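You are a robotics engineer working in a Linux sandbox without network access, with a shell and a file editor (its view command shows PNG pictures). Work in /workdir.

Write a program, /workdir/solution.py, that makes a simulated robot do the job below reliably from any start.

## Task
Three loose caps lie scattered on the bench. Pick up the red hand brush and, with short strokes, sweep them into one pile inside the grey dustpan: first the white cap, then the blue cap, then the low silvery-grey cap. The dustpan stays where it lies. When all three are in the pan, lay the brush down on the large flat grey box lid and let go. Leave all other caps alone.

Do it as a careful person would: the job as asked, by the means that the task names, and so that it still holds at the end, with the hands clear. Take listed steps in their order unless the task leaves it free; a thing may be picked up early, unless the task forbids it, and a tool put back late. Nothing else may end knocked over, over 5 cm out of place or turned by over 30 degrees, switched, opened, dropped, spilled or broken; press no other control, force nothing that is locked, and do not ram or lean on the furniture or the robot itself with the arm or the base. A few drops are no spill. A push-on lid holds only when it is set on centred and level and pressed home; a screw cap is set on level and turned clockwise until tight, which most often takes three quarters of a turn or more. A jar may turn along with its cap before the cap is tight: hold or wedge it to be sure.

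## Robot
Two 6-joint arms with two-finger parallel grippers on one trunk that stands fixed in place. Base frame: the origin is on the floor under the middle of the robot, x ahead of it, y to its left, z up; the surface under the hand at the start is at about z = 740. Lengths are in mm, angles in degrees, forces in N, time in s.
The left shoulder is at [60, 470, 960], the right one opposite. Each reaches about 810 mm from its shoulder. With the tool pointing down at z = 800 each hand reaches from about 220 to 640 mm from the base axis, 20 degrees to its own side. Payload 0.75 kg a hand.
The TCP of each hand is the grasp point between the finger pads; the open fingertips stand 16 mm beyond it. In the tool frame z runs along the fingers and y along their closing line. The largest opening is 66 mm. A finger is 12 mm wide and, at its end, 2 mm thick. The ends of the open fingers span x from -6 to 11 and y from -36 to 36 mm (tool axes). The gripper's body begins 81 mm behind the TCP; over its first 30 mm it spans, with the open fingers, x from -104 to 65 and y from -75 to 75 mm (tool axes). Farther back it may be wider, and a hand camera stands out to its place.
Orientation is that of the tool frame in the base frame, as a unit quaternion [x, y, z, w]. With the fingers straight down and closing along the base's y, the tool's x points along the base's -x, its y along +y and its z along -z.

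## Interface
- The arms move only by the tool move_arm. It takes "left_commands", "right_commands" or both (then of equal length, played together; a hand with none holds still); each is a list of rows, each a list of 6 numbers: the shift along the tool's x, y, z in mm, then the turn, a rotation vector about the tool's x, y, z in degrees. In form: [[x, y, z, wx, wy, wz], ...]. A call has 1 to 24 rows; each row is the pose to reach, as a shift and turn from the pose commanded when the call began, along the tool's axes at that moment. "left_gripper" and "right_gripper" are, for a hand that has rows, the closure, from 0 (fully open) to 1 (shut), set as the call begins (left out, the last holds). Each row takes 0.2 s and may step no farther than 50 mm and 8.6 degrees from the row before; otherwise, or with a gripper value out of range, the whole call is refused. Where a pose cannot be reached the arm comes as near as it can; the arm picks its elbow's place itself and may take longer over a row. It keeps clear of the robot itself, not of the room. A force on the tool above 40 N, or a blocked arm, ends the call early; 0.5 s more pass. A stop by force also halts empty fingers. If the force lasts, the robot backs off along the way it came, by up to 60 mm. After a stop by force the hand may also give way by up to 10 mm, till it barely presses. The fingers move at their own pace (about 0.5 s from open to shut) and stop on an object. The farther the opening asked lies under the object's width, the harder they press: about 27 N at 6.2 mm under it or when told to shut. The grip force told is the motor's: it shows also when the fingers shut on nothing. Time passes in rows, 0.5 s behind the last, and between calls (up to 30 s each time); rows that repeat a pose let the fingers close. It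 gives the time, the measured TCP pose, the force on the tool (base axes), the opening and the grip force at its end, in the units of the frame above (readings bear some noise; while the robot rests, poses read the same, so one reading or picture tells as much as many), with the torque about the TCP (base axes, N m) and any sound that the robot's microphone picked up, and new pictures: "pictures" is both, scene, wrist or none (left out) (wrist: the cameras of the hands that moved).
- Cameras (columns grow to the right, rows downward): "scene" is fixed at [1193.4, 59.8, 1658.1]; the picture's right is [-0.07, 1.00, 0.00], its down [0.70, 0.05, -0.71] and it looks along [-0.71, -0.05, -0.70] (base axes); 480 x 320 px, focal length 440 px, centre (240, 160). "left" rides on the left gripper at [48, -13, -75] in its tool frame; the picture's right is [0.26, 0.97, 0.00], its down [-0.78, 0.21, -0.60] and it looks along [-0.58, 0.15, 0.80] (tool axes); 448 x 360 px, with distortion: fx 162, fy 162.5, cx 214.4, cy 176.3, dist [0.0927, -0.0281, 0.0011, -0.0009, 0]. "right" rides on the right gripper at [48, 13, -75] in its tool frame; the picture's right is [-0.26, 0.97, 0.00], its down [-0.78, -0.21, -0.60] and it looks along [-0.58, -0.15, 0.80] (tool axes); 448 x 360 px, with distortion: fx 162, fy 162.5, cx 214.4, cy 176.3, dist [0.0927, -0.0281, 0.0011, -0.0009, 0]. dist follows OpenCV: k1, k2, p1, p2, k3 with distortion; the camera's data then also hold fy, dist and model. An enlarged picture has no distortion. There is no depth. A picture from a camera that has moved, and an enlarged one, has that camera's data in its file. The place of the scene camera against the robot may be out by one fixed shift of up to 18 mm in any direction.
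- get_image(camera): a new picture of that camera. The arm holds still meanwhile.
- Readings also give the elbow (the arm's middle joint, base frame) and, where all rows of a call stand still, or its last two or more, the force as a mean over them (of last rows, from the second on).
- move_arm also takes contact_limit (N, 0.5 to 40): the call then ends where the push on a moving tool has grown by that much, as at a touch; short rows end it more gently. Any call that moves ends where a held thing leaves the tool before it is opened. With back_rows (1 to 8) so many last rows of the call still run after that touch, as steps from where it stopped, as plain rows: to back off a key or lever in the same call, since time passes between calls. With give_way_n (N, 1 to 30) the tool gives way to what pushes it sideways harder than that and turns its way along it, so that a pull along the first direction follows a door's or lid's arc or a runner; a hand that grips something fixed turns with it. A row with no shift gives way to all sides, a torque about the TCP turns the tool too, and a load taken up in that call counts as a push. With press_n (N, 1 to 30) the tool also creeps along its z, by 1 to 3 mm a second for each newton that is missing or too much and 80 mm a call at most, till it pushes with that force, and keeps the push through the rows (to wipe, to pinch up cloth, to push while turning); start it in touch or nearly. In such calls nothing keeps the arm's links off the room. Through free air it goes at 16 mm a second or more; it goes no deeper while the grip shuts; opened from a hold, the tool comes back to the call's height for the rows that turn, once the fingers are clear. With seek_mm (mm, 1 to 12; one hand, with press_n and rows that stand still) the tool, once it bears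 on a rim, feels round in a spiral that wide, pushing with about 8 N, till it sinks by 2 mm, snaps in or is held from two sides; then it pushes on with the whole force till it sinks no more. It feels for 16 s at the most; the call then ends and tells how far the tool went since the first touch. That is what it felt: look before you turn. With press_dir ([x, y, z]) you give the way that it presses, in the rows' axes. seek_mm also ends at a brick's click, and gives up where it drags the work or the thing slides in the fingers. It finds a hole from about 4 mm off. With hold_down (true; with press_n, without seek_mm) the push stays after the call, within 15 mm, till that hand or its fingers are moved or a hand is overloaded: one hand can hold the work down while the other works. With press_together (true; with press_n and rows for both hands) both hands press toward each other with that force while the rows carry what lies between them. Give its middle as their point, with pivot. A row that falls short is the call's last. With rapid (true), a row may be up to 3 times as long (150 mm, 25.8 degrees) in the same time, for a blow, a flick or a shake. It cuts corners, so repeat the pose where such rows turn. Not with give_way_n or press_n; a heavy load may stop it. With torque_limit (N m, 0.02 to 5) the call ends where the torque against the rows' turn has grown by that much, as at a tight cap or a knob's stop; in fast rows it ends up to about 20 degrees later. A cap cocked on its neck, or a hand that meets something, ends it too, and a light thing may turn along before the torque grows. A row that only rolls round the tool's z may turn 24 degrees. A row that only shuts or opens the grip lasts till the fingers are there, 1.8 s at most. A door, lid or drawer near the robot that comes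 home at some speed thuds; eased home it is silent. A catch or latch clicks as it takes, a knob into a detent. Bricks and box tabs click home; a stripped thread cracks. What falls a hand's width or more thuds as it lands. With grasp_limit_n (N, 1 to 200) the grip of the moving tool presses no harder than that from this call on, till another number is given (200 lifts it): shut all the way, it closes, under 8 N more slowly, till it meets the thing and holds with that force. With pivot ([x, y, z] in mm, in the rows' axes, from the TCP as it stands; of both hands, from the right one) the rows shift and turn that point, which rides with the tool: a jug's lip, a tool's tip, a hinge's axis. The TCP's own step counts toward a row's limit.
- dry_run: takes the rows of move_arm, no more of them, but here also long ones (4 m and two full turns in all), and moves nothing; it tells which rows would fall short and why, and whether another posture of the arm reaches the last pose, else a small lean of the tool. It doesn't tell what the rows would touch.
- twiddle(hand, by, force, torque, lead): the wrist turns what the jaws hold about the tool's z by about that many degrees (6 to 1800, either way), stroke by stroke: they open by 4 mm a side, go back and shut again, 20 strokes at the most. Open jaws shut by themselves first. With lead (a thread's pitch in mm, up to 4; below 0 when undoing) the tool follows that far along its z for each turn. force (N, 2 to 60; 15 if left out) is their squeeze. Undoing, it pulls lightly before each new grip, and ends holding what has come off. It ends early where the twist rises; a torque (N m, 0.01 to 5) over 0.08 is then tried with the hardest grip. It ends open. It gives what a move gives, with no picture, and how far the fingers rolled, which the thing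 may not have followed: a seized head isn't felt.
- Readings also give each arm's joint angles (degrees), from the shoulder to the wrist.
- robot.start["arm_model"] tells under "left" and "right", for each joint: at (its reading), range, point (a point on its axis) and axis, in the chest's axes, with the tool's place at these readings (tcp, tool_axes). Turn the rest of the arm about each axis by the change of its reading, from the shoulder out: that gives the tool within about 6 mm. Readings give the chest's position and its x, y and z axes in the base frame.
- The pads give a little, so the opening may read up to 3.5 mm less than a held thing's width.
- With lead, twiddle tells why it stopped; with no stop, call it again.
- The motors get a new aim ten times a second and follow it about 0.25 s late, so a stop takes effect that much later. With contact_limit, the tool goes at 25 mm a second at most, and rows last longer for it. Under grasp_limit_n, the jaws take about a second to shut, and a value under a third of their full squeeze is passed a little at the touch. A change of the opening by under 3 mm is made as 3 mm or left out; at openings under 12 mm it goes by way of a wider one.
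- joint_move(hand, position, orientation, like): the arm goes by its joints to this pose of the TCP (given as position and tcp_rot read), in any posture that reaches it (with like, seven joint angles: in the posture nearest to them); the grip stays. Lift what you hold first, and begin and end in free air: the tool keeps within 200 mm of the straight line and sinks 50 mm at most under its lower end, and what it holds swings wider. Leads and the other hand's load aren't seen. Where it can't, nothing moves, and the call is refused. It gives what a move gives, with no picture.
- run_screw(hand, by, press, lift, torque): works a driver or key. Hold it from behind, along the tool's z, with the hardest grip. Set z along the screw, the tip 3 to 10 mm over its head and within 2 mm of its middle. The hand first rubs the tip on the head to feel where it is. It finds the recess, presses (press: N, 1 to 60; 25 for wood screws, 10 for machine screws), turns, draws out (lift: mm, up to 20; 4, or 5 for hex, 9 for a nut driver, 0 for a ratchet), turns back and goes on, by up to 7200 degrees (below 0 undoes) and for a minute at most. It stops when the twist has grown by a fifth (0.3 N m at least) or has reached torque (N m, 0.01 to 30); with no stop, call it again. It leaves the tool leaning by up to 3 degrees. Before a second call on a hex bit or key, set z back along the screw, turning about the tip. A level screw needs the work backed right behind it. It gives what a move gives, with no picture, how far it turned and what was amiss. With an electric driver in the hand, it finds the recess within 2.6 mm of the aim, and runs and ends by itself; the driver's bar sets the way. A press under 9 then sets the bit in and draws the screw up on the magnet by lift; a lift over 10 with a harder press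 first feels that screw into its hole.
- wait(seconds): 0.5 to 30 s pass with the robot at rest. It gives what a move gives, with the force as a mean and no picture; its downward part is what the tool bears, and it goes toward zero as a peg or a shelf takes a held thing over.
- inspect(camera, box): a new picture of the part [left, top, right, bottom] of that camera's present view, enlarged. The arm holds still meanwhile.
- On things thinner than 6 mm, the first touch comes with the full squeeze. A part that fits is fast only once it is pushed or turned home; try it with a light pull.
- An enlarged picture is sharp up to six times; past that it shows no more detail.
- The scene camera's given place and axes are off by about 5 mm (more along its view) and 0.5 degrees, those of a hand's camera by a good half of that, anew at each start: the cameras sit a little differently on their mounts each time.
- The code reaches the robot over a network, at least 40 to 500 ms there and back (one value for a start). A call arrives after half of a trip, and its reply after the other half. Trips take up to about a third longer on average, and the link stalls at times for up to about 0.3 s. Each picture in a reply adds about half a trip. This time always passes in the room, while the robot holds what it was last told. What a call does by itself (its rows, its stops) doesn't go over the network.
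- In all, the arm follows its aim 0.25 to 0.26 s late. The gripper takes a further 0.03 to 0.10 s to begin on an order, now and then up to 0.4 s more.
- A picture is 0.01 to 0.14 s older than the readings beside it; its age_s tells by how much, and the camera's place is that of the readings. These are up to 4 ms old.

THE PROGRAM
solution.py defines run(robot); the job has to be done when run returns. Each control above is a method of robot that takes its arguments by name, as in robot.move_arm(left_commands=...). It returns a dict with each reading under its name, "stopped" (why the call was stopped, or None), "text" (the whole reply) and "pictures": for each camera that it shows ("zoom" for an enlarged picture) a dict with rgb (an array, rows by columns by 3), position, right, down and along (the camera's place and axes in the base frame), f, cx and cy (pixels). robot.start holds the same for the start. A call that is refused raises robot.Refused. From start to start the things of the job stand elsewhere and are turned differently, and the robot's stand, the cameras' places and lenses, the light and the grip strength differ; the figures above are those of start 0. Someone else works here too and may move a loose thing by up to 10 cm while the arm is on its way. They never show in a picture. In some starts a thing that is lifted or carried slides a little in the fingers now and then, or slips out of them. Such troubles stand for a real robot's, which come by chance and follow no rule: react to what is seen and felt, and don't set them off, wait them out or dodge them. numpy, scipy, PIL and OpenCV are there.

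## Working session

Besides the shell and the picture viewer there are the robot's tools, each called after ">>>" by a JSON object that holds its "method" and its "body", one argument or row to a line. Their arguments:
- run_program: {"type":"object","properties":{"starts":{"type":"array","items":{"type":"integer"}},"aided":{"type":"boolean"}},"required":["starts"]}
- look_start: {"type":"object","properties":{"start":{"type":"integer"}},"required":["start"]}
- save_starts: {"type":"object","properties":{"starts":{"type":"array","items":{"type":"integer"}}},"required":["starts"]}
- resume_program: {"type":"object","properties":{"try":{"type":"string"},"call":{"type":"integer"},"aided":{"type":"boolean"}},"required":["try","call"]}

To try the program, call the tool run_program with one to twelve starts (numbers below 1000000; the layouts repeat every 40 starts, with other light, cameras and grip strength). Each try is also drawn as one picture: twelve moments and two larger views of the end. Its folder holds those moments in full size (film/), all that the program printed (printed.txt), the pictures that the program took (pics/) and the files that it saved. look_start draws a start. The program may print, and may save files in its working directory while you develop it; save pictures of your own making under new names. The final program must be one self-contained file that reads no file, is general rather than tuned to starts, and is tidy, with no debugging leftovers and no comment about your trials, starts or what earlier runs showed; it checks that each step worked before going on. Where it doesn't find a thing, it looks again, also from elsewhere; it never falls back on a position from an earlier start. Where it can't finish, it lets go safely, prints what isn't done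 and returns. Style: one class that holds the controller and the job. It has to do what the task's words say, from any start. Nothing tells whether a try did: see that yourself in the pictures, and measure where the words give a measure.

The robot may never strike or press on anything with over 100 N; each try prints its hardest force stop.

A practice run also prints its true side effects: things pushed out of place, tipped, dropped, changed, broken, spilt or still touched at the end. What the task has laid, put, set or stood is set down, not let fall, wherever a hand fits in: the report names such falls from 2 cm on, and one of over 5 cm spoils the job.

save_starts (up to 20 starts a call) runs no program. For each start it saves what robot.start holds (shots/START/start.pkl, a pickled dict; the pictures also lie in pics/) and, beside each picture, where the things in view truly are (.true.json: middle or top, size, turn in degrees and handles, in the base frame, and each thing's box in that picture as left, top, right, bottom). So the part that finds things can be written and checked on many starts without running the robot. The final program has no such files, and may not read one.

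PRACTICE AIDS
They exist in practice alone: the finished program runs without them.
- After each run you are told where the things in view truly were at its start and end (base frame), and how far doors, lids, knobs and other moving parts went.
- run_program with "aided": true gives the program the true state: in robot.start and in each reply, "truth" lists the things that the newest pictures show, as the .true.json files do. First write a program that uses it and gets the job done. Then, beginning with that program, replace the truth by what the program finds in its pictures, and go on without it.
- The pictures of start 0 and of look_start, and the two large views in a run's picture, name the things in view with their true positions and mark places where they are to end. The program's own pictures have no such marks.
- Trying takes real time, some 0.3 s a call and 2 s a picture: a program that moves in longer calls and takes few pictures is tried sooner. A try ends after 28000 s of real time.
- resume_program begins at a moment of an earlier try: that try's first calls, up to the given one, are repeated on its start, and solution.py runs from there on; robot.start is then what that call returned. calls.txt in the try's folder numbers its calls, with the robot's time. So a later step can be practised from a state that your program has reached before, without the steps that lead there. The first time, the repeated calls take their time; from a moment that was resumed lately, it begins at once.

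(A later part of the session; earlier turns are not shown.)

```bash
cd /workdir && cat build.sh && ls src src_083 && wc -l src/*.py && diff <(cat src/a_head.py src/b_move.py src/c_see.py src/d_look.py src/e_plan.py src/f_job.py) runs/088_start740/solution.py
```

```text
#!/bin/bash
cd /workdir/src; cat a_head.py b_move.py c_see.py d_look.py e_plan.py f_job.py > ../dev/main.py
if [ -n "$1" ]; then cat ../dev/main.py "../dev/$1.py" > ../solution.py; else cp ../dev/main.py ../solution.py; fi
python3 -m py_compile ../solution.py; wc -l ../dev/main.py
src:
a_head.py
b_move.py
c_see.py
d_look.py
e_plan.py
f_job.py

src_083:
a_head.py
b_move.py
c_see.py
d_look.py
e_plan.py
f_job.py
   498 src/a_head.py
   173 src/b_move.py
   258 src/c_see.py
   253 src/d_look.py
   228 src/e_plan.py
   433 src/f_job.py
  1843 total
1581c1581,1586
<                 self.slide_and_leave(path, run_out=30)
---
>                 try:
>                     self.move({hand: path}, touching=True)
>                 finally:
>                     if self.holder:
>                         self.let_go(self.footprint(), 44, run_out=30)
>                 self.found.discard("brush")
1585,1619d1589
<     def pinches(self, alongs):
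<         """The ways in which a hand can pinch the brush's handle at these places along it, the plainest first."""
<         roll = self.state[SLOT["brush"]][5]
<         z = 15 if round(np.sin(roll)) else 13 if roll else HANDLE_HEIGHT - 3
<         for lean, along, hand, facing in product((0, 25, -25, 40, -40), alongs, SIDE, (1, -1)):
<             grips = [pinch(along, z + abs(lean) / 7, facing, tilt * DEG, lean * DEG)
<                      for tilt in (0, 20, 35, 48, -20, -35, -50)]
<             grip = next((grip for grip in grips if self.can_take(hand, grip, 34)), None)
<             if grip is not None:
<                 yield hand, grip, along, z, facing
< 
<     def drag_out(self):
<         """Drag the brush by its neck toward the middle of the work, when the rest of its handle is out of reach."""
<         land, brush = self.terrain(), self.footprint()
<         body = apply(self.pose_of("brush"), list(product(range(-20, 141, 32), (-18, 18), (0, HANDLE_HEIGHT))))
<         inward = np.arctan2(-brush[1, 3] / 3, 480 - brush[0, 3])
<         for (hand, grip, *_), aside in product(self.pinches((-60, -42)), (0, 25, -25, 50, -50)):
<             shifts = np.arange(20, 91, 10)[:, None] * way(inward + aside * DEG)
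<             clear = land.outside[cells_at(body + shifts[:, None])].min() > 8
<             if clear and reachable(hand, shifted(brush @ grip, shifts[-1]), grip):
<                 start = self.clasp(hand, grip, WIDTH["left"], 44, run_in=25 * abs(grip[2, 1]))
<                 self.holder, self.grip = hand, np.linalg.inv(self.pose_of("brush")) @ start
<                 self.slide_and_leave([shifted(start, shift + [0, 0, 4]) for shift in shifts], shifts[-1])
<                 return
<         raise RuntimeError("no hand reaches the brush")
< 
<     def slide_and_leave(self, path, shift=0, run_out=0):
<         """Lead the pinched brush over the bench along a path that shifts it by this much, and let go."""
<         try:
<             self.move({self.holder: path}, touching=True)
<         finally:
<             if self.holder:
<                 self.let_go(shifted(self.footprint(), shift), 44, run_out)
<         self.found.discard("brush")
< 
1624c1594
<         height, last_tilt = (22, 20) if side else (HANDLE_HEIGHT + 4, 45)
---
>         z, height, last_tilt = (15, 22, 20) if side else (13 if roll else HANDLE_HEIGHT - 3, HANDLE_HEIGHT + 4, 45)
1626c1596,1601
<         for hand, grip, along, z, facing in self.pinches((-112, -80, -128)):
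---
>         for lean, along, hand, facing in product((0, 25, -25, 40, -40), (-112, -80, -128), SIDE, (1, -1)):
>             grips = [pinch(along, z + abs(lean) / 7, facing, tilt * DEG, lean * DEG)
>                      for tilt in (0, 20, 35, 48, -20, -35, -50)]
>             grip = next((grip for grip in grips if self.can_take(hand, grip, 34)), None)
>             if grip is None:
>                 continue
1637c1612
<         return None
---
>         raise RuntimeError("no hand reaches the brush")
1645,1647d1619
<         if plan is None:
<             self.drag_out()
<             return
1843a1816,1931
> 
> 
> # ---- debugging footer
> import pickle, time, traceback
> np.set_printoptions(precision=1, suppress=True, linewidth=220)
> LOG = open("log.txt", "w")
> 
> 
> def log(*a):
>     print(*a, file=LOG, flush=True)
> 
> 
> class Tape:
>     def __init__(s, robot):
>         s.robot, s.start, s.Refused, s.n, s.pics = robot, robot.start, robot.Refused, 0, 0
>         s.file = open("tape.pkl", "wb"); pickle.dump(("start", {}, dict(robot.start)), s.file)
>         s.truth = []
>         s.note(robot.start)
> 
>     def note(s, r):
>         if r.get("truth"): s.truth = r["truth"]
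> 
>     def __getattr__(s, name):
>         def call(**k):
>             r = getattr(s.robot, name)(**k); s.n += 1
>             pickle.dump((name, k, dict(r, state=s.me.state.copy(), holder=s.me.holder)), s.file); s.file.flush(); s.note(r)
>             if r.get("stopped"): log("   STOPPED", s.n, r["stopped"][:50])
>             return r
>         return call
> 
> 
> def true_of(truth, name, near):
>     kinds = {"white": "ribbed cap", "blue": "ribbed cap", "grey": "short-shot cap", "pan": "dustpan", "lid": "packing box lid", "brush": "hand brush"}
>     c = [t for t in truth if t["name"] == kinds.get(name)]
>     if not c: return None
>     t = min(c, key=lambda t: norm(np.array(t.get("centre", t.get("top")))[:2] - near[:2]))
>     p, a = np.array(t.get("centre", t.get("top")), float), t.get("yaw", 0) * DEG
>     if name == "pan": p, a = p + 171.5 * way(a), a + np.pi
>     return p, a
> 
> 
> def err(self, name):
>     v = self.state[SLOT[name]]; t = true_of(self.robot.truth, name, v)
>     o = f"{name}{v[:2].round().astype(int)}"
>     if name not in CAPS: o += f"/{wrap(v[3]) / DEG:.0f}"
>     if name == "brush": o += f"/r{v[5] / DEG:.0f}/z{v[2] - BENCH:.0f}"
>     if t is not None:
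>         o += f" e{(v[:2] - t[0][:2]).round().astype(int)}"
>         if name not in CAPS: o += f"/{wrap((v[3] - t[1]) * (2 if name == 'lid' else 1)) / DEG / (2 if name == 'lid' else 1):.1f}"
>     return o
> 
> 
> def traced(name, after=None):
>     inner = getattr(Sweeper, name)
> 
>     def outer(self, *a, **k):
>         try:
>             r = inner(self, *a, **k)
>         except Exception as e:
>             log(f"[{self.robot.n} {self.reply['time_s']:.0f}s] {name} raised {str(e)[:40]}"); raise
>         log(f"[{self.robot.n} {self.reply['time_s']:.0f}s] {name}", after(self, r, *a, **k) if after else "")
>         return r
>     setattr(Sweeper, name, outer)
> 
> 
> def stroke_text(self, st, name):
>     at = local(self.pose_of("pan"), self.spot_of(name))[:2]
>     if st is None: return f"{name} at {at} stays"
>     return (f"{name} at {at} dir {wrap(st.direction) / DEG:.0f} turn {wrap(st.direction - self.state[SLOT['pan']][3]) / DEG:.0f} L {st.length} hold {(st.hold / [1, 1, DEG, DEG]).round()}"
>             f" {'MOUNT gap %.0f' % st.gap if st.mounts else ''} price {st.price:.1f}")
> 
> 
> def seat_text(self):
>     return f"{self.seat()[0] / DEG:.0f}/{self.seat()[1]:.0f}" if self.seats else ""
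> 
> 
> def cap_text(self, r, name):
>     e = getattr(self, "expected", {}).pop(name, None); o = ""
>     if e is not None:
>         d = rot_z(-e[1]) @ (self.spot_of(name) - e[0]); o = f" OFF along {d[0]:.0f} side {d[1]:.0f}"
>     return err(self, name) + " " + err(self, "pan") + f" door {np.median(self.doors):.0f} age {self.pan_age} seat {seat_text(self)} w {self.opening('left'):.1f}" + o
> 
> 
> def swept_text(self, r, name, st):
>     self.expected = {name: (self.spot_of(name), st.direction)}
>     return ""
> 
> 
> traced("survey", lambda self, r: "\n   " + "\n   ".join(err(self, n) for n in (*EDGES, *CAPS)) + f"\n   offs {self.state[:12] / DEG}")
> traced("take", lambda self, r, hand, *a: f"{hand} w {self.opening(hand):.1f} seat {seat_text(self)}")
> traced("settle", lambda self, r: seat_text(self))
> traced("put", lambda self, r, pose: err(self, "brush"))
> traced("check_brush", lambda self, r, hand: f"{hand} {r} " + err(self, "brush"))
> traced("search_brush", lambda self, r, *a: f"{r} " + err(self, "brush"))
> traced("find_brush", lambda self, r: err(self, "brush"))
> traced("find_pan", lambda self, r, hand: err(self, "pan"))
> traced("find_lid", lambda self, r: err(self, "lid"))
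> traced("find_cap", cap_text)
> traced("next_stroke", stroke_text)
> traced("sweep_stroke", swept_text)
> traced("look", lambda self, r, hand, *a, **k: f"{hand} {r.seen if r else None}")
> traced("track_caps", lambda self, r, *a: r)
> 
> 
> _print = print
> def print(*a, **k):
>     _print(*([str(x)[:70] for x in a] if "file" not in k and a[0] == "trying again:" else a), **k)
> 
> 
> def run(robot):
>     t = time.time(); s = Sweeper(Tape(robot)); s.robot.me = s
>     try:
>         s.work()
>     except Exception:
>         log(traceback.format_exc()); print("CRASH", traceback.format_exc().splitlines()[-3:])
>     print(f"calls {s.robot.n} swept {len(s.swept)} laid {s.laid} wall {time.time() - t:.0f}")
```

```bash
cd /workdir && cp -r src src_089 && n=$(cat src/a_head.py src/b_move.py src/c_see.py src/d_look.py src/e_plan.py | wc -l) && e=$(grep -n "debugging footer" runs/088_start740/solution.py | cut -d: -f1) && sed -n "$((n+1)),$((e-3))p" runs/088_start740/solution.py > src/f_job.py && ./build.sh && diff solution.py runs/088_start740/solution.py | head -5; awk 'length>120' solution.py; sed -n 1,500p solution.py
```

```text
1815 ../dev/main.py
1815a1816,1931
> 
> 
> # ---- debugging footer
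> import pickle, time, traceback
"""Sweep three caps into a dustpan with a hand brush, then lay the brush on the box lid.

The hand cameras keep a map of the bench in a Kalman filter, which also learns by how much the
joints differ from their readings. The left hand sweeps: after every stroke it looks at the cap
and plans the rest of the way anew, round the pan if its mouth faces away. The right hand fetches
the brush, brushes far caps within the left hand's reach, and lays the brush on the lid.

Lengths are in mm, angles in radians, poses are 4 x 4 matrices in the base frame. The brush's
frame has its origin on the bristle tips under its middle and x toward its head. The pan's frame
has its origin in the middle of the lip's edge and x into the pan.
"""
from itertools import permutations, product
from types import SimpleNamespace as Record

import cv2
import numpy as np
from scipy.spatial.transform import Rotation

DEG = np.pi / 180
ALL_ROUND = np.arange(0, 360, 4) * DEG

# The arms.
SIDE = {"left": 1.0, "right": -1.0}
UPPER_ARM, UPPER_BEND, FOREARM, HAND = np.hypot(59.55, 300), np.arctan2(59.55, 300), 300.0, 199.7
REACH, EASY_REACH, LEAST_RADIUS = 596.0, 520.0, 215.0  # of the wrist, from the shoulder
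JOINT_LOW = np.array([-170, -100, 8, -100, 12, -162]) * DEG
JOINT_HIGH = np.array([170, 66, 170, 100, 122, 162]) * DEG
JOINT_STOPS = np.array([[-174, -103, 3, -174, -104, -174], [174, 69, 177, 174, 125, 174]]) * DEG
FRICTION = np.array([0.17, 0.58, 0.5, 0.2, 0.22, 0.24]) * DEG  # dead band of each joint
FRICTION_BY_LOAD = np.array([0, 0.075, 0, 0.05, 0.1, 0]) * DEG  # its growth for each N m
SAG = np.array([0, 0.165, 0.09, 0.6, 0.4, 0]) * DEG  # give that the readings show, for each N m
FLEX = np.array([0, -0.03, 0.05, 0.1, 0.7, 0]) * DEG  # give that they don't show
STALL_LOAD, MOST_LOAD = 12.35, 11.9  # N m: under which a shoulder can't rise, and the most it is made to lift
ELBOW_REACH = 576.0  # up to here elbow and wrist can lift the brush without the shoulder
PLATFORM_X, PLATFORM_TOP = 175.0, 833.0  # front and top of the robot's own platform

# The things.
BENCH, BENCH_DEPTH = 740.0, 715.0
DOOR_X, DOOR_Z = 895.0, 829.0  # the door of the machine behind the bench: a cautious first guess, its lower edge
CAPS = {"white": 26.0, "blue": 26.0, "grey": 17.0}  # heights, in the order of sweeping
CAP_RADIUS = 29.0
PAN_DEPTH, PAN_HALF, PAN_LIP, PAN_LENGTH = 219.0, 122.5, 46.0, 343.0
LID_HALF, LID_HEIGHT = np.array([159.0, 119.0]), 18.0
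HANDLE_HEIGHT, HANDLE_RADIUS, TUFT_TIP = 63.0, 11.0, 136.0
BRUSH_WEIGHT, BRUSH_MIDDLE = 2.8, (30, 0, 50)  # N, and where it acts
# The ways in which the brush can rest (on its bristles, either side, its back): height, pitch, roll.
RESTS = [(0, 0, 0), (18, 0, 90 * DEG), (18, 0, -90 * DEG), (69, 3.4 * DEG, np.pi)]

# The work.
TRANSIT = 848.0  # the lowest point of a travelling hand or brush stays above this
GRIP_ALONG, GRIP_HEIGHT, GRIP_TILT = -42.0, 61.0, 40 * DEG  # the handle's end then rests under the camera
WIDTH = {"left": 21.5, "right": 35.7}  # of the brush where each hand takes it
EASY_SWEEP = 730.0  # from the shoulder; the right hand pushes a cap toward the left till it is this near
HOVER = 2.0  # of the bristles over the bench
SOFT_GRIP = 10.0  # N: in such a grip the brush swings by its weight
HEAD_ARM = 142 - GRIP_ALONG  # from the fingers to the end of the head
MOST_SLIDE = 10.0  # once the brush has slid this far in the fingers, it is set down and taken anew
TOPPLING = 25  # pixels: a brush that moves so far in the picture as the fingers open doesn't stand by itself
DIPPED = 128.0  # the place along the brush of a cap that its tip dips into
RUN_UP, LONGEST = 20.0, 120.0  # of a stroke
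LIP_GAP, FLICK_FROM, FLICK_TO = 15.0, -50.0, 16.0  # measured from where the cap meets the lip
OVER_LIP = -19.5  # a cap whose middle is seen deeper than this has surely mounted the lip
# Ways to hold the brush to a cap: quarter turns from its heading to the stroke, place along it, pitch, roll.
# In the last ones its tip dips into the cap and drags it, for places with no room beside the cap.
HOLDS = np.array([(side, along, pitch * DEG, roll * DEG) for side in (1, -1) for roll in (0, 14, -14, 28, -28)
                  for along, pitch in ((25, 3), (60, 3), (92, 3), (116, 3), (116, 14), (120, 25))]
                 + [(side, along, 5.5 * DEG, 0) for side in (1, -1) for along in (60, 92)]
                 + [(side / 3, DIPPED, pitch * DEG, 0) for side in range(-5, 7) for pitch in (18, 28)])
DRAGS = HOLDS[:, 1] == DIPPED
# Rounds of places to look from: position, heading and tilt in degrees of the left hand, then of the right.
SURVEY = [[((380, 330, 1120), 0, 12, (340, -300, 1120), 0, -5),
           ((500, 330, 1090), 0, 25, (440, -330, 1100), 0, 15),
           ((470, 110, 1040), 0, 20, (380, -380, 1080), 70, 5),
           ((280, 130, 1100), 0, -10, (380, -280, 1000), 90, 20),
           ((340, 170, 1090), 0, -5, (430, -280, 1000), 90, 30),
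           ((430, 130, 1000), -90, 30, (380, -330, 1080), -40, 0),
           ((400, 260, 1060), -75, 12, (330, -540, 1100), -20, 0)],
          [((420, 420, 1090), 60, 10, (400, -200, 1050), 40, 10),
           ((380, 150, 1050), -30, 5, (330, -420, 1150), 0, 0),
           ((280, 90, 1050), -20, -10, (430, -330, 1000), 75, 25),
           ((560, 300, 1050), -60, 20, (520, -380, 1050), 50, 20),
           ((330, 450, 1150), 0, 0, (420, -540, 1100), 0, 20)]]
CELL, LEVELS = 2.5, np.array([0, 18, 26, 34, 42, 50, 58, 66])  # of the map of free room
CORNER, CELLS = np.array([-200.0, -1000.0]), (600, 840)

# The filter's state: six numbers for each entry.
SLOT = {name: slice(6 * i, 6 * i + 6) for i, name in enumerate(
    ["left", "right", "left camera", "right camera", "wobble", "bench", "pan", "lid", "brush", *CAPS])}
JOINT_SPREAD = np.array([1.0, 0.45, 0.45, 2.3, 1.4, 2.0]) * DEG
MOUNT_SPREAD = np.array([2.2, 2.2, 3.5, 0.25 * DEG, 0.25 * DEG, 0.25 * DEG])
WOBBLE_SPREAD = np.array([0.15, 0.08, 0.08, 0.25, 0.2, 0.1]) * DEG


def rot_x(a):
    c, s = np.cos(a), np.sin(a)
    return np.array([[1, 0, 0], [0, c, -s], [0, s, c]])


def rot_y(a):
    c, s = np.cos(a), np.sin(a)
    return np.array([[c, 0, s], [0, 1, 0], [-s, 0, c]])


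def rot_z(a):
    c, s = np.cos(a), np.sin(a)
    return np.array([[c, -s, 0], [s, c, 0], [0, 0, 1]])


def frame(position, axes=np.eye(3)):
    pose = np.eye(4)
    pose[:3, :3], pose[:3, 3] = axes, position
    return pose


def place(state):
    """The pose for x, y, z, yaw, pitch, roll."""
    return frame(state[:3], rot_z(state[3]) @ rot_y(state[4]) @ rot_x(state[5]))


def tool(position, heading, tilt, roll=0.0):
    """A tool pose with the fingers pointing down, and forward along the heading by tilt."""
    return frame(position, rot_z(heading) @ rot_x(roll) @ rot_y(np.pi - tilt))


def shifted(pose, by):
    return frame(pose[:3, 3] + by, pose[:3, :3])


def raised(pose, by):
    return shifted(pose, [0, 0, by])


def tipped(pose, angle):
    return pose @ frame([0, 0, 0], rot_y(angle))


def apply(pose, points):
    return np.asarray(points, float) @ pose[:3, :3].T + pose[:3, 3]


def local(pose, points):
    return (np.asarray(points, float) - pose[:3, 3]) @ pose[:3, :3]


def way(angle):
    return np.array([np.cos(angle), np.sin(angle), 0.0])


def wrap(angle):
    return (angle + np.pi) % (2 * np.pi) - np.pi


def norm(vectors):
    return np.linalg.norm(vectors, axis=-1)


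def turn_between(a, b):
    return Rotation.from_matrix(a[:3, :3].T @ b[:3, :3]).as_rotvec()


def grid(low, high, step, z):
    x, y = np.meshgrid(np.arange(low[0], high[0], step), np.arange(low[1], high[1], step), indexing="ij")
    return np.stack([x, y, np.full_like(x, z)], -1).astype(float)


def shoulder(hand):
    return np.array([60, 470 * SIDE[hand], 960])


def from_shoulder(hand, points):
    return norm((points - shoulder(hand))[..., :2])


def wrist(hand, pose):
    """The place of the wrist as seen from the shoulder."""
    return pose[:3, 3] - HAND * pose[:3, 2] - shoulder(hand)


def links(hand, q):
    """The axes of turret, forearm, wrist and tool, and the places of elbow and wrist."""
    mirror = -SIDE[hand]
    turret = rot_z(mirror * q[0])
    fore = turret @ rot_y(q[1] + q[2])
    rolled = fore @ rot_z(mirror * q[3])
    elbow = turret @ rot_y(q[1] + UPPER_BEND)[:, 2] * UPPER_ARM
    return turret, fore, rolled, rolled @ rot_y(q[4]) @ rot_z(mirror * q[5]), elbow, elbow + FOREARM * fore[:, 2]


def forward(hand, q):
    *_, axes, _, centre = links(hand, q)
    return frame(shoulder(hand) + centre + HAND * axes[:, 2], axes)


def inverse(hand, pose):
    """The joint angles for a pose; beyond reach, those of the stretched arm."""
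    mirror, w = -SIDE[hand], wrist(hand, pose)
    azimuth = np.arctan2(w[1], w[0])
    cosine = np.clip((w @ w - UPPER_ARM ** 2 - FOREARM ** 2) / (2 * UPPER_ARM * FOREARM), -1, 1)
    bend = np.arccos(cosine)
    lean = np.arctan2(norm(w[:2]), w[2]) - np.arctan2(FOREARM * np.sin(bend), UPPER_ARM + FOREARM * cosine)
    rest = (rot_z(azimuth) @ rot_y(lean + bend)).T @ pose[:3, :3]
    return np.array([mirror * azimuth, lean - UPPER_BEND, bend + UPPER_BEND,
                     mirror * np.arctan2(rest[1, 2], rest[0, 2]), np.arccos(np.clip(rest[2, 2], -1, 1)),
                     mirror * np.arctan2(rest[2, 1], -rest[2, 0])])


def gravity(hand, q):
    """The torque of the arm's weight about each joint, in N m."""
    turret, fore, rolled, axes, elbow, centre = links(hand, q)
    masses = np.array([0.8, 0.8, 0.9])
    places = np.array([0.6 * elbow, elbow + 150 * fore[:, 2], centre + axes @ [-15, 0, 85]])
    joints = [(turret[:, 2], 0, 0), (turret[:, 1], 0, 0), (turret[:, 1], elbow, 1),
              (-SIDE[hand] * fore[:, 2], elbow, 2), (rolled[:, 1], centre, 2), (-SIDE[hand] * axes[:, 2], centre, 2)]
    levers = [(axis, masses[first:] @ (places[first:] - pivot)) for axis, pivot, first in joints]
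    return 9.81e-3 * np.array([axis[1] * lever[0] - axis[0] * lever[1] for axis, lever in levers])


def shoulder_load(hand, pose, grip, x=0.0, y=0.0):
    """The torque, in N m, with which the shoulder bears arm and brush when the pose is shifted by x and y."""
    wx, wy, wz = wrist(hand, pose).tolist()
    radius = np.maximum(np.hypot(x + wx, y + wy), 1)
    elbow = UPPER_ARM * np.cos(np.arccos(np.minimum(np.hypot(radius, wz) / 605.8, 1)) + np.arctan2(wz, radius))
    weight, moment = 12.75, 8.83 * pose[:3, :3] @ [-15, 0, 85]
    if grip is not None:
        weight += BRUSH_WEIGHT
        moment = moment + BRUSH_WEIGHT * pose[:3, :3] @ (local(grip, BRUSH_MIDDLE) + [0, 0, HAND])
    outward = (float(moment[0]) * (x + wx) + float(moment[1]) * (y + wy)) / radius
    return (8.63 * elbow + weight * radius + outward) / 1000


def platform_gap(point):
    """How far a point 55 mm behind the fingers is from where the robot's platform stops the hand."""
    return point[0] - PLATFORM_X - np.sqrt(np.maximum(0, 68 ** 2 - np.maximum(0, point[2] - PLATFORM_TOP) ** 2))


def reachable(hand, pose, grip=None, load=MOST_LOAD):
    """Whether the hand can go to a pose and back, with the brush if a grip is given."""
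    w, q, corners = wrist(hand, pose), inverse(hand, pose), apply(pose, [(-104, 60, -81), (-104, -60, -81)])
    return bool(norm(w) <= REACH and norm(w[:2]) >= LEAST_RADIUS and (q > JOINT_LOW).all() and (q < JOINT_HIGH).all()
                and platform_gap(pose[:3, 3] - 55 * pose[:3, 2]) > 0 and shoulder_load(hand, pose, grip) < load
                and ((corners[:, 0] > PLATFORM_X + 20) | (corners[:, 2] > PLATFORM_TOP + 12)).all())


def well_within_reach(hand, brush, grip, margin):
    """Whether the hand can hold the brush by this grip even if it stands this far off the given pose."""
    return all(reachable(hand, shifted(brush @ grip, margin * way(a * DEG)), grip) for a in range(0, 360, 90))


def with_wrist(hand, pose, reach, z):
    """The pose, shifted so that the wrist is this far from the shoulder and this high above it."""
    w = wrist(hand, pose)
    return shifted(pose, [*(w[:2] * (np.sqrt(max(reach ** 2 - z ** 2, 1e4)) / norm(w[:2]) - 1)), z - w[2]])


def lifted(hand, pose, by):
    """The pose, raised; by a stretched arm on an arc about the shoulder, the elbow opening a little."""
    w = wrist(hand, pose)
    reach = min(norm(w + [0, 0, by]), 570) if norm(w) < EASY_REACH else min(norm(w) + by / 30, REACH + 5)
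    return with_wrist(hand, pose, reach, w[2] + by)


def unloading(hand, start, rise):
    """Poses by which elbow and wrist lift the brush and turn it aside, so that a stalled shoulder can rise."""
    q, w = inverse(hand, start), wrist(hand, start)
    path = [shifted(start, links(hand, [*q[:2], bend, *q[3:]])[-1] - w)
            for bend in np.linspace(q[2], min(q[2], UPPER_BEND + 32 * DEG), 5)[1:]]
    centre, axes = shoulder(hand) + wrist(hand, path[-1]), start[:3, :3]
    pitch = max(0, rise - path[-1][2, 3] + start[2, 3]) / 3.8 * DEG
    heading = np.arctan2(-axes[0, 1], axes[1, 1])
    aside = wrap(heading - np.arctan2(w[1], w[0]))
    goal = np.copysign(80 * DEG, aside + heading)  # away from the machine ahead, unless that is much farther
    turns = [axes @ rot_y(-part) for part in np.linspace(0, pitch, 5)[1:]]
    turns += [rot_z(part) @ turns[-1] for part in np.linspace(0, goal - aside, 11)[1:]]
    return path + [frame(centre + HAND * turn[:, 2], turn) for turn in turns]


def draw_in(hand, start, goal):
    """Poses by which a stretched arm first raises its shoulder and only then bends its elbow.

    If it did both at once, the joints' friction would read as a force great enough to stop it.
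    """
    last, path = inverse(hand, goal), [start]
    while inverse(hand, path[-1])[1] > last[1] - 0.5 * DEG and len(path) < 13:
        path.append(lifted(hand, start, 32 * len(path)))
    corner = inverse(hand, path[-1])
    count = int(np.ceil(norm(path[-1][:3, 3] - goal[:3, 3]) / 38))
    return path[1:] + [forward(hand, q) for q in np.linspace(corner, last, count + 1)[1:]]


def straight(start, end, mm, degrees, least=1):
    """Poses along the straight line, without its start, in steps of at most mm and degrees."""
    shift, turn = end[:3, 3] - start[:3, 3], turn_between(start, end)
    count = int(np.ceil(max(1, least, norm(shift) / mm, norm(turn) / DEG / degrees)))
    return [frame(start[:3, 3] + t * shift, start[:3, :3] @ Rotation.from_rotvec(t * turn).as_matrix())
            for t in np.arange(1, count + 1) / count]


def swing(hand, start, end):
    """Poses along an arc round the shoulder, on which the hand never turns through its stop."""
    def split(pose):
        w = wrist(hand, pose)
        azimuth, heading = np.arctan2(w[1], w[0]), np.arctan2(-pose[0, 1], pose[1, 1])
        return np.array([norm(w[:2]), azimuth, w[2], wrap(heading - azimuth)]), rot_z(-heading) @ pose[:3, :3]

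    def at(t):
        radius, azimuth, z, heading = a + t * (b - a)
        axes = rot_z(azimuth + heading) @ lean_a @ Rotation.from_rotvec(t * turn).as_matrix()
        return frame(shoulder(hand) + radius * way(azimuth) + [0, 0, z] + HAND * axes[:, 2], axes)

    (a, lean_a), (b, lean_b) = split(start), split(end)
    turn = turn_between(lean_a, lean_b)
    coarse = [at(t) for t in np.linspace(0, 1, 7)]
    pace = max(max(norm(q[:3, 3] - p[:3, 3]) / 42, norm(turn_between(p, q)) / DEG / 7.3)
               for p, q in zip(coarse, coarse[1:]))
    count = max(1, int(np.ceil(6 * pace)))
    return [at(t) for t in np.arange(1, count + 1) / count]


# The tool's pose in the brush's frame as each hand sweeps: the left holds the handle, the right the head.
GRIP = {"left": tool([GRIP_ALONG, 0, GRIP_HEIGHT], 0, GRIP_TILT), "right": tool([20, 0, 54], 0, 28 * DEG)}
# Grips on the head by which the right hand can carry the brush, the plainest first.
HEAD_GRIPS = [tool([along, 0, 54], turn * DEG, tilt * DEG, roll * DEG) for tilt, along, roll, turn in
              sorted(product((0, 15, -15, 30, -30), (30, 48, 12), (0, 10, -10), (0, 180)),
                     key=lambda o: abs(o[0] - 5) / 15 + abs(o[1] - 30) / 12 + abs(o[2]) / 4 + o[3] / 900)]


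def pinch(along, z, facing, tilt, roll=0.0):
    """The tool's pose when its fingertips hold the handle here; facing -1 puts the camera on the head's side."""
    axes = rot_x(roll) @ tool([0, 0, 0], np.pi * (facing < 0), facing * tilt)[:3, :3]
    return frame([along, 0, z] - 7 * axes[:, 2], axes)


def rolling(along, side, facing, tilt):
    """Tool poses, over the footprint of a brush on this side, that roll it onto its back.

    The hand takes the square handle over its corners, so that it leans first one way, then the other.
    """
    return [shifted(pinch(along, 22, facing, tilt, side * (a - 135 * DEG)), [0, side * 17 * np.cos(a), 0])
            for a in np.linspace(94, 162, 15) * DEG]


def eased(hand, grip):
    """The grip as the fingers shut or open: the left hand tips forward, to keep its camera off the handle."""
    return tipped(grip, 7 * DEG * (hand == "left"))


def body_points(grip, opening):
    """Upright discs (x, y, lowest z, radius), in the brush's frame, that cover the brush and the hand."""
    brush = [(x, 0, z, r) for x in (-8, 20, 48, 75, 100, 124) for z, r in ((0, 16), (50, 19))]
    brush += [(x, 0, 52, 12) for x in (-45, -75, -105, -132)] + [(131, 0, 64, 15)]
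    hand = [(0, opening / 2 + 8, 16, 8), (58, 25, -72, 14), (30, 72, -81, 10)]
    return np.array(brush + [(*apply(grip, (x, side * y, z)), r) for x, y, z, r in hand for side in (1, -1)])


def brush_at_cap(direction, hold, height):
    """The brush's pose as it pushes a cap of this height that lies on the bench at x = y = 0."""
    side, along, pitch, roll = hold
    heading = direction - side * np.pi / 2
    behind, z = CAP_RADIUS + 12 + height * np.tan(max(0, -roll)), 12 * abs(np.sin(roll))
    if along == DIPPED:
        behind, z = 0, max(1, height - 5 - 37 * np.tan(pitch))
    tip = (TUFT_TIP - along) * way(heading) - behind * way(direction) + [0, 0, BENCH + z]
    return frame(tip, rot_z(heading) @ rot_x(side * roll) @ rot_y(pitch)) @ frame([-TUFT_TIP, 0, 0])


def cell_offsets(vectors):
    return np.rint(vectors[..., :2] / CELL).astype(int) @ [CELLS[1], 1]


def cells_at(points):
    return cell_offsets(np.clip(points[..., :2] - CORNER, 0, CELL * (np.array(CELLS) - 1)))


def level_at(z):
    """The index of the map of free room that holds for a point at this height, with a margin."""
    return np.maximum(np.searchsorted(LEVELS, z - BENCH - 5, "right") - 1, 0)


def crowding(room):
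    """The price of passing something this close."""
    return np.where(room < 2, np.inf, 2.5 * (np.maximum(0, 26 - room) / 18) ** 2)


def free_mask(hand, holding, shape, middle):
    """The part of a hand camera's picture that its own fingers and the brush don't hide."""
    if holding:
        corners = [(-240, -5), (5, -5), (-42, 95), (-42, 122), (-240, 130)]
    else:
        corners = [(-240, -5), (240, -5), (240, 212), (55, 143), (40, 160), (55, 260), (-85, 260), (-45, 140),
                   (-45, 113), (-240, 113)]
    polygon = np.array([(middle + SIDE[hand] * column, row) for column, row in corners], np.int32)
    mask = cv2.fillPoly(np.zeros(shape, np.uint8), [polygon], 1)
    mask[:2], mask[:, :2], mask[:, -2:] = 0, 0, 0
    return mask


def project(lens, camera, points):
    """The pixels of points; far outside the picture for those behind or beside the camera."""
    seen = local(camera, points)
    x, y = np.moveaxis(seen[..., :2] / np.maximum(seen[..., 2:], 1e-3), -1, 0)
    k1, k2, p1, p2, k3 = lens.dist
    r2 = np.minimum(x * x + y * y, 3.2)
    gain = 1 + r2 * (k1 + r2 * (k2 + r2 * k3))
    x, y = np.clip(x, -3, 3), np.clip(y, -3, 3)
    bent = [x * gain + 2 * p1 * x * y + p2 * (r2 + 2 * x * x), y * gain + p1 * (r2 + 2 * y * y) + 2 * p2 * x * y]
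    return np.stack(bent, -1) * lens.focal + lens.centre


def sample(image, pixels):
    """The picture's values at an array of pixels, rows by columns by 2."""
    return cv2.remap(image, pixels.astype(np.float32), None, cv2.INTER_LINEAR, borderMode=cv2.BORDER_REPLICATE)


def grazed(vertices, direction, eye):
    """The two vertices on the outline of a convex prism, each with its outward direction."""
    side = np.cross(direction, vertices.mean(0) - eye)
    side /= norm(side)
    bearing = ((vertices - eye) @ side) / ((vertices - eye) @ np.cross(side, direction))
    return (vertices[bearing.argmax()], side), (vertices[bearing.argmin()], -side)


def brush_edges(eye):
    angles = np.arange(0, 360, 20) * DEG
    round_ = HANDLE_RADIUS * np.column_stack([0 * angles, np.cos(angles), np.sin(angles)]) + [0, 0, HANDLE_HEIGHT]
    block = np.array(list(product([0], [-17.5, 17.5], [52, 64])))
    axis, edges, bare = np.array([1.0, 0, 0]), [], eye[2] > 52 - 0.8 * abs(eye[1])
    for section, first, last, count in ((round_, -125, -40, 10), (block, -15, 100, 12)):
        edges += [(p + first * axis, p + last * axis, out, count) for p, out in grazed(section, axis, eye)
                  if eye[2] > 20 or section is round_ or (p[1] * eye[1] > 1500 and out[2] > 0)]
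    butt = np.array([(-142, 0, HANDLE_HEIGHT), *(round_ - 132 * axis)])
    for end, sign in ((butt, -1), (block * [1, 0.7, 1] + 141 * axis, 1))[:1 + bare]:
        across = np.cross(axis, end.mean(0) - eye)
        across /= norm(across)
        p, out = max(grazed(end, across, eye), key=lambda found: sign * found[1][0])
        p = p - across * ((p - end.mean(0)) @ across)
        edges.append((p - 3 * across, p + 3 * across, out, 5))
    return edges


def pan_edges(eye):
    edges = [((0, -116, 0.5), (0, 116, 0.5), (1, 0, 0), 24), ((PAN_LIP, -108, 5), (PAN_LIP, 108, 5), (-1, 0, 0), 22)]
    if eye[0] < 170:
        edges.append(((216, -100, 3), (216, 100, 3), (1, 0, 0), 10))
    if eye[0] > 270:
        edges.append(((219, -112, 0), (219, 112, 0), (-1, 0, 0), 10))
    for side in (1, -1):
        edges.append(((4, 121 * side, 2), (30, 121 * side, 4), (0, -side, 0), 6))
        if eye[1] * side < 60:
            edges.append(((70, 120 * side, 3), (190, 120 * side, 3), (0, side, 0), 6))
        if eye[1] * side > 180:
            edges.append(((70, 122 * side, 0), (210, 122 * side, 0), (0, -side, 0), 6))
    return edges


def lid_edges(_eye):
    edges = []
    for axis, side in product((0, 1), (1, -1)):
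        out, along = side * np.eye(3)[axis], np.eye(3)[1 - axis] * (LID_HALF[1 - axis] - 20)
        middle = out * (LID_HALF[axis] - 1) + [0, 0, LID_HEIGHT - 1]
        edges.append((middle - along, middle + along, out, 14))
    return edges


def bench_edges(_eye):
    return [((15, 0, 0), (650, 0, 0), (0, 1, 0), 36), ((0, -15, 0), (0, -1000, 0), (-1, 0, 0), 44)]


# For an eye at a place in the thing's frame: its edges as start, end, way to the darker (for the
# brush: less red) side and number of samples. The bench's origin is its near left corner.
EDGES = {"brush": brush_edges, "pan": pan_edges, "lid": lid_edges, "bench": bench_edges}


def edge_samples(name, eye):
    """Points on a thing's edges, with the edge's direction and the way to its darker side at each."""
    edges = EDGES[name](eye)
    counts = [edge[3] for edge in edges]
    along = np.array([np.subtract(end, start) for start, end, _, _ in edges], float)
    return (np.concatenate([np.linspace(start, end, count) for start, end, _, count in edges]),
            np.repeat(along / norm(along)[:, None], counts, 0), np.repeat([edge[2] for edge in edges], counts, 0))


def ring_response(image, free, step):
    """How well the edges of a plan view agree with a cap's circle round each place, up to 1."""
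    image = cv2.GaussianBlur(image, (0, 0), 0.6)
    gx, gy = np.gradient(image, axis=0), np.gradient(image, axis=1)
    xx, yy, xy = (gx * gx).mean(-1), (gy * gy).mean(-1), (gx * gy).mean(-1)
    weight = free / (xx + yy + 0.012 ** 2)
    offsets = grid((-36, -36), (37, 37), step, 0)
    ring = np.exp(-0.5 * ((norm(offsets) - CAP_RADIUS + 0.5) / 2) ** 2)
    ring, twice = ring / ring.sum(), 2 * np.arctan2(offsets[..., 1], offsets[..., 0])
    return sum(cv2.filter2D((part * weight).astype(np.float32), -1, ring * wave, borderType=cv2.BORDER_CONSTANT)
               for part, wave in ((xx - yy, np.cos(twice)), (2 * xy, np.sin(twice))))


def peaks(score, least, apart, most):
    """The indices of the best local maxima above least."""
    found = np.argwhere((score >= cv2.dilate(score, np.ones((2 * apart + 1,) * 2))) & (score > least))
    return sorted(map(tuple, found), key=lambda index: -score[index])[:most]
```

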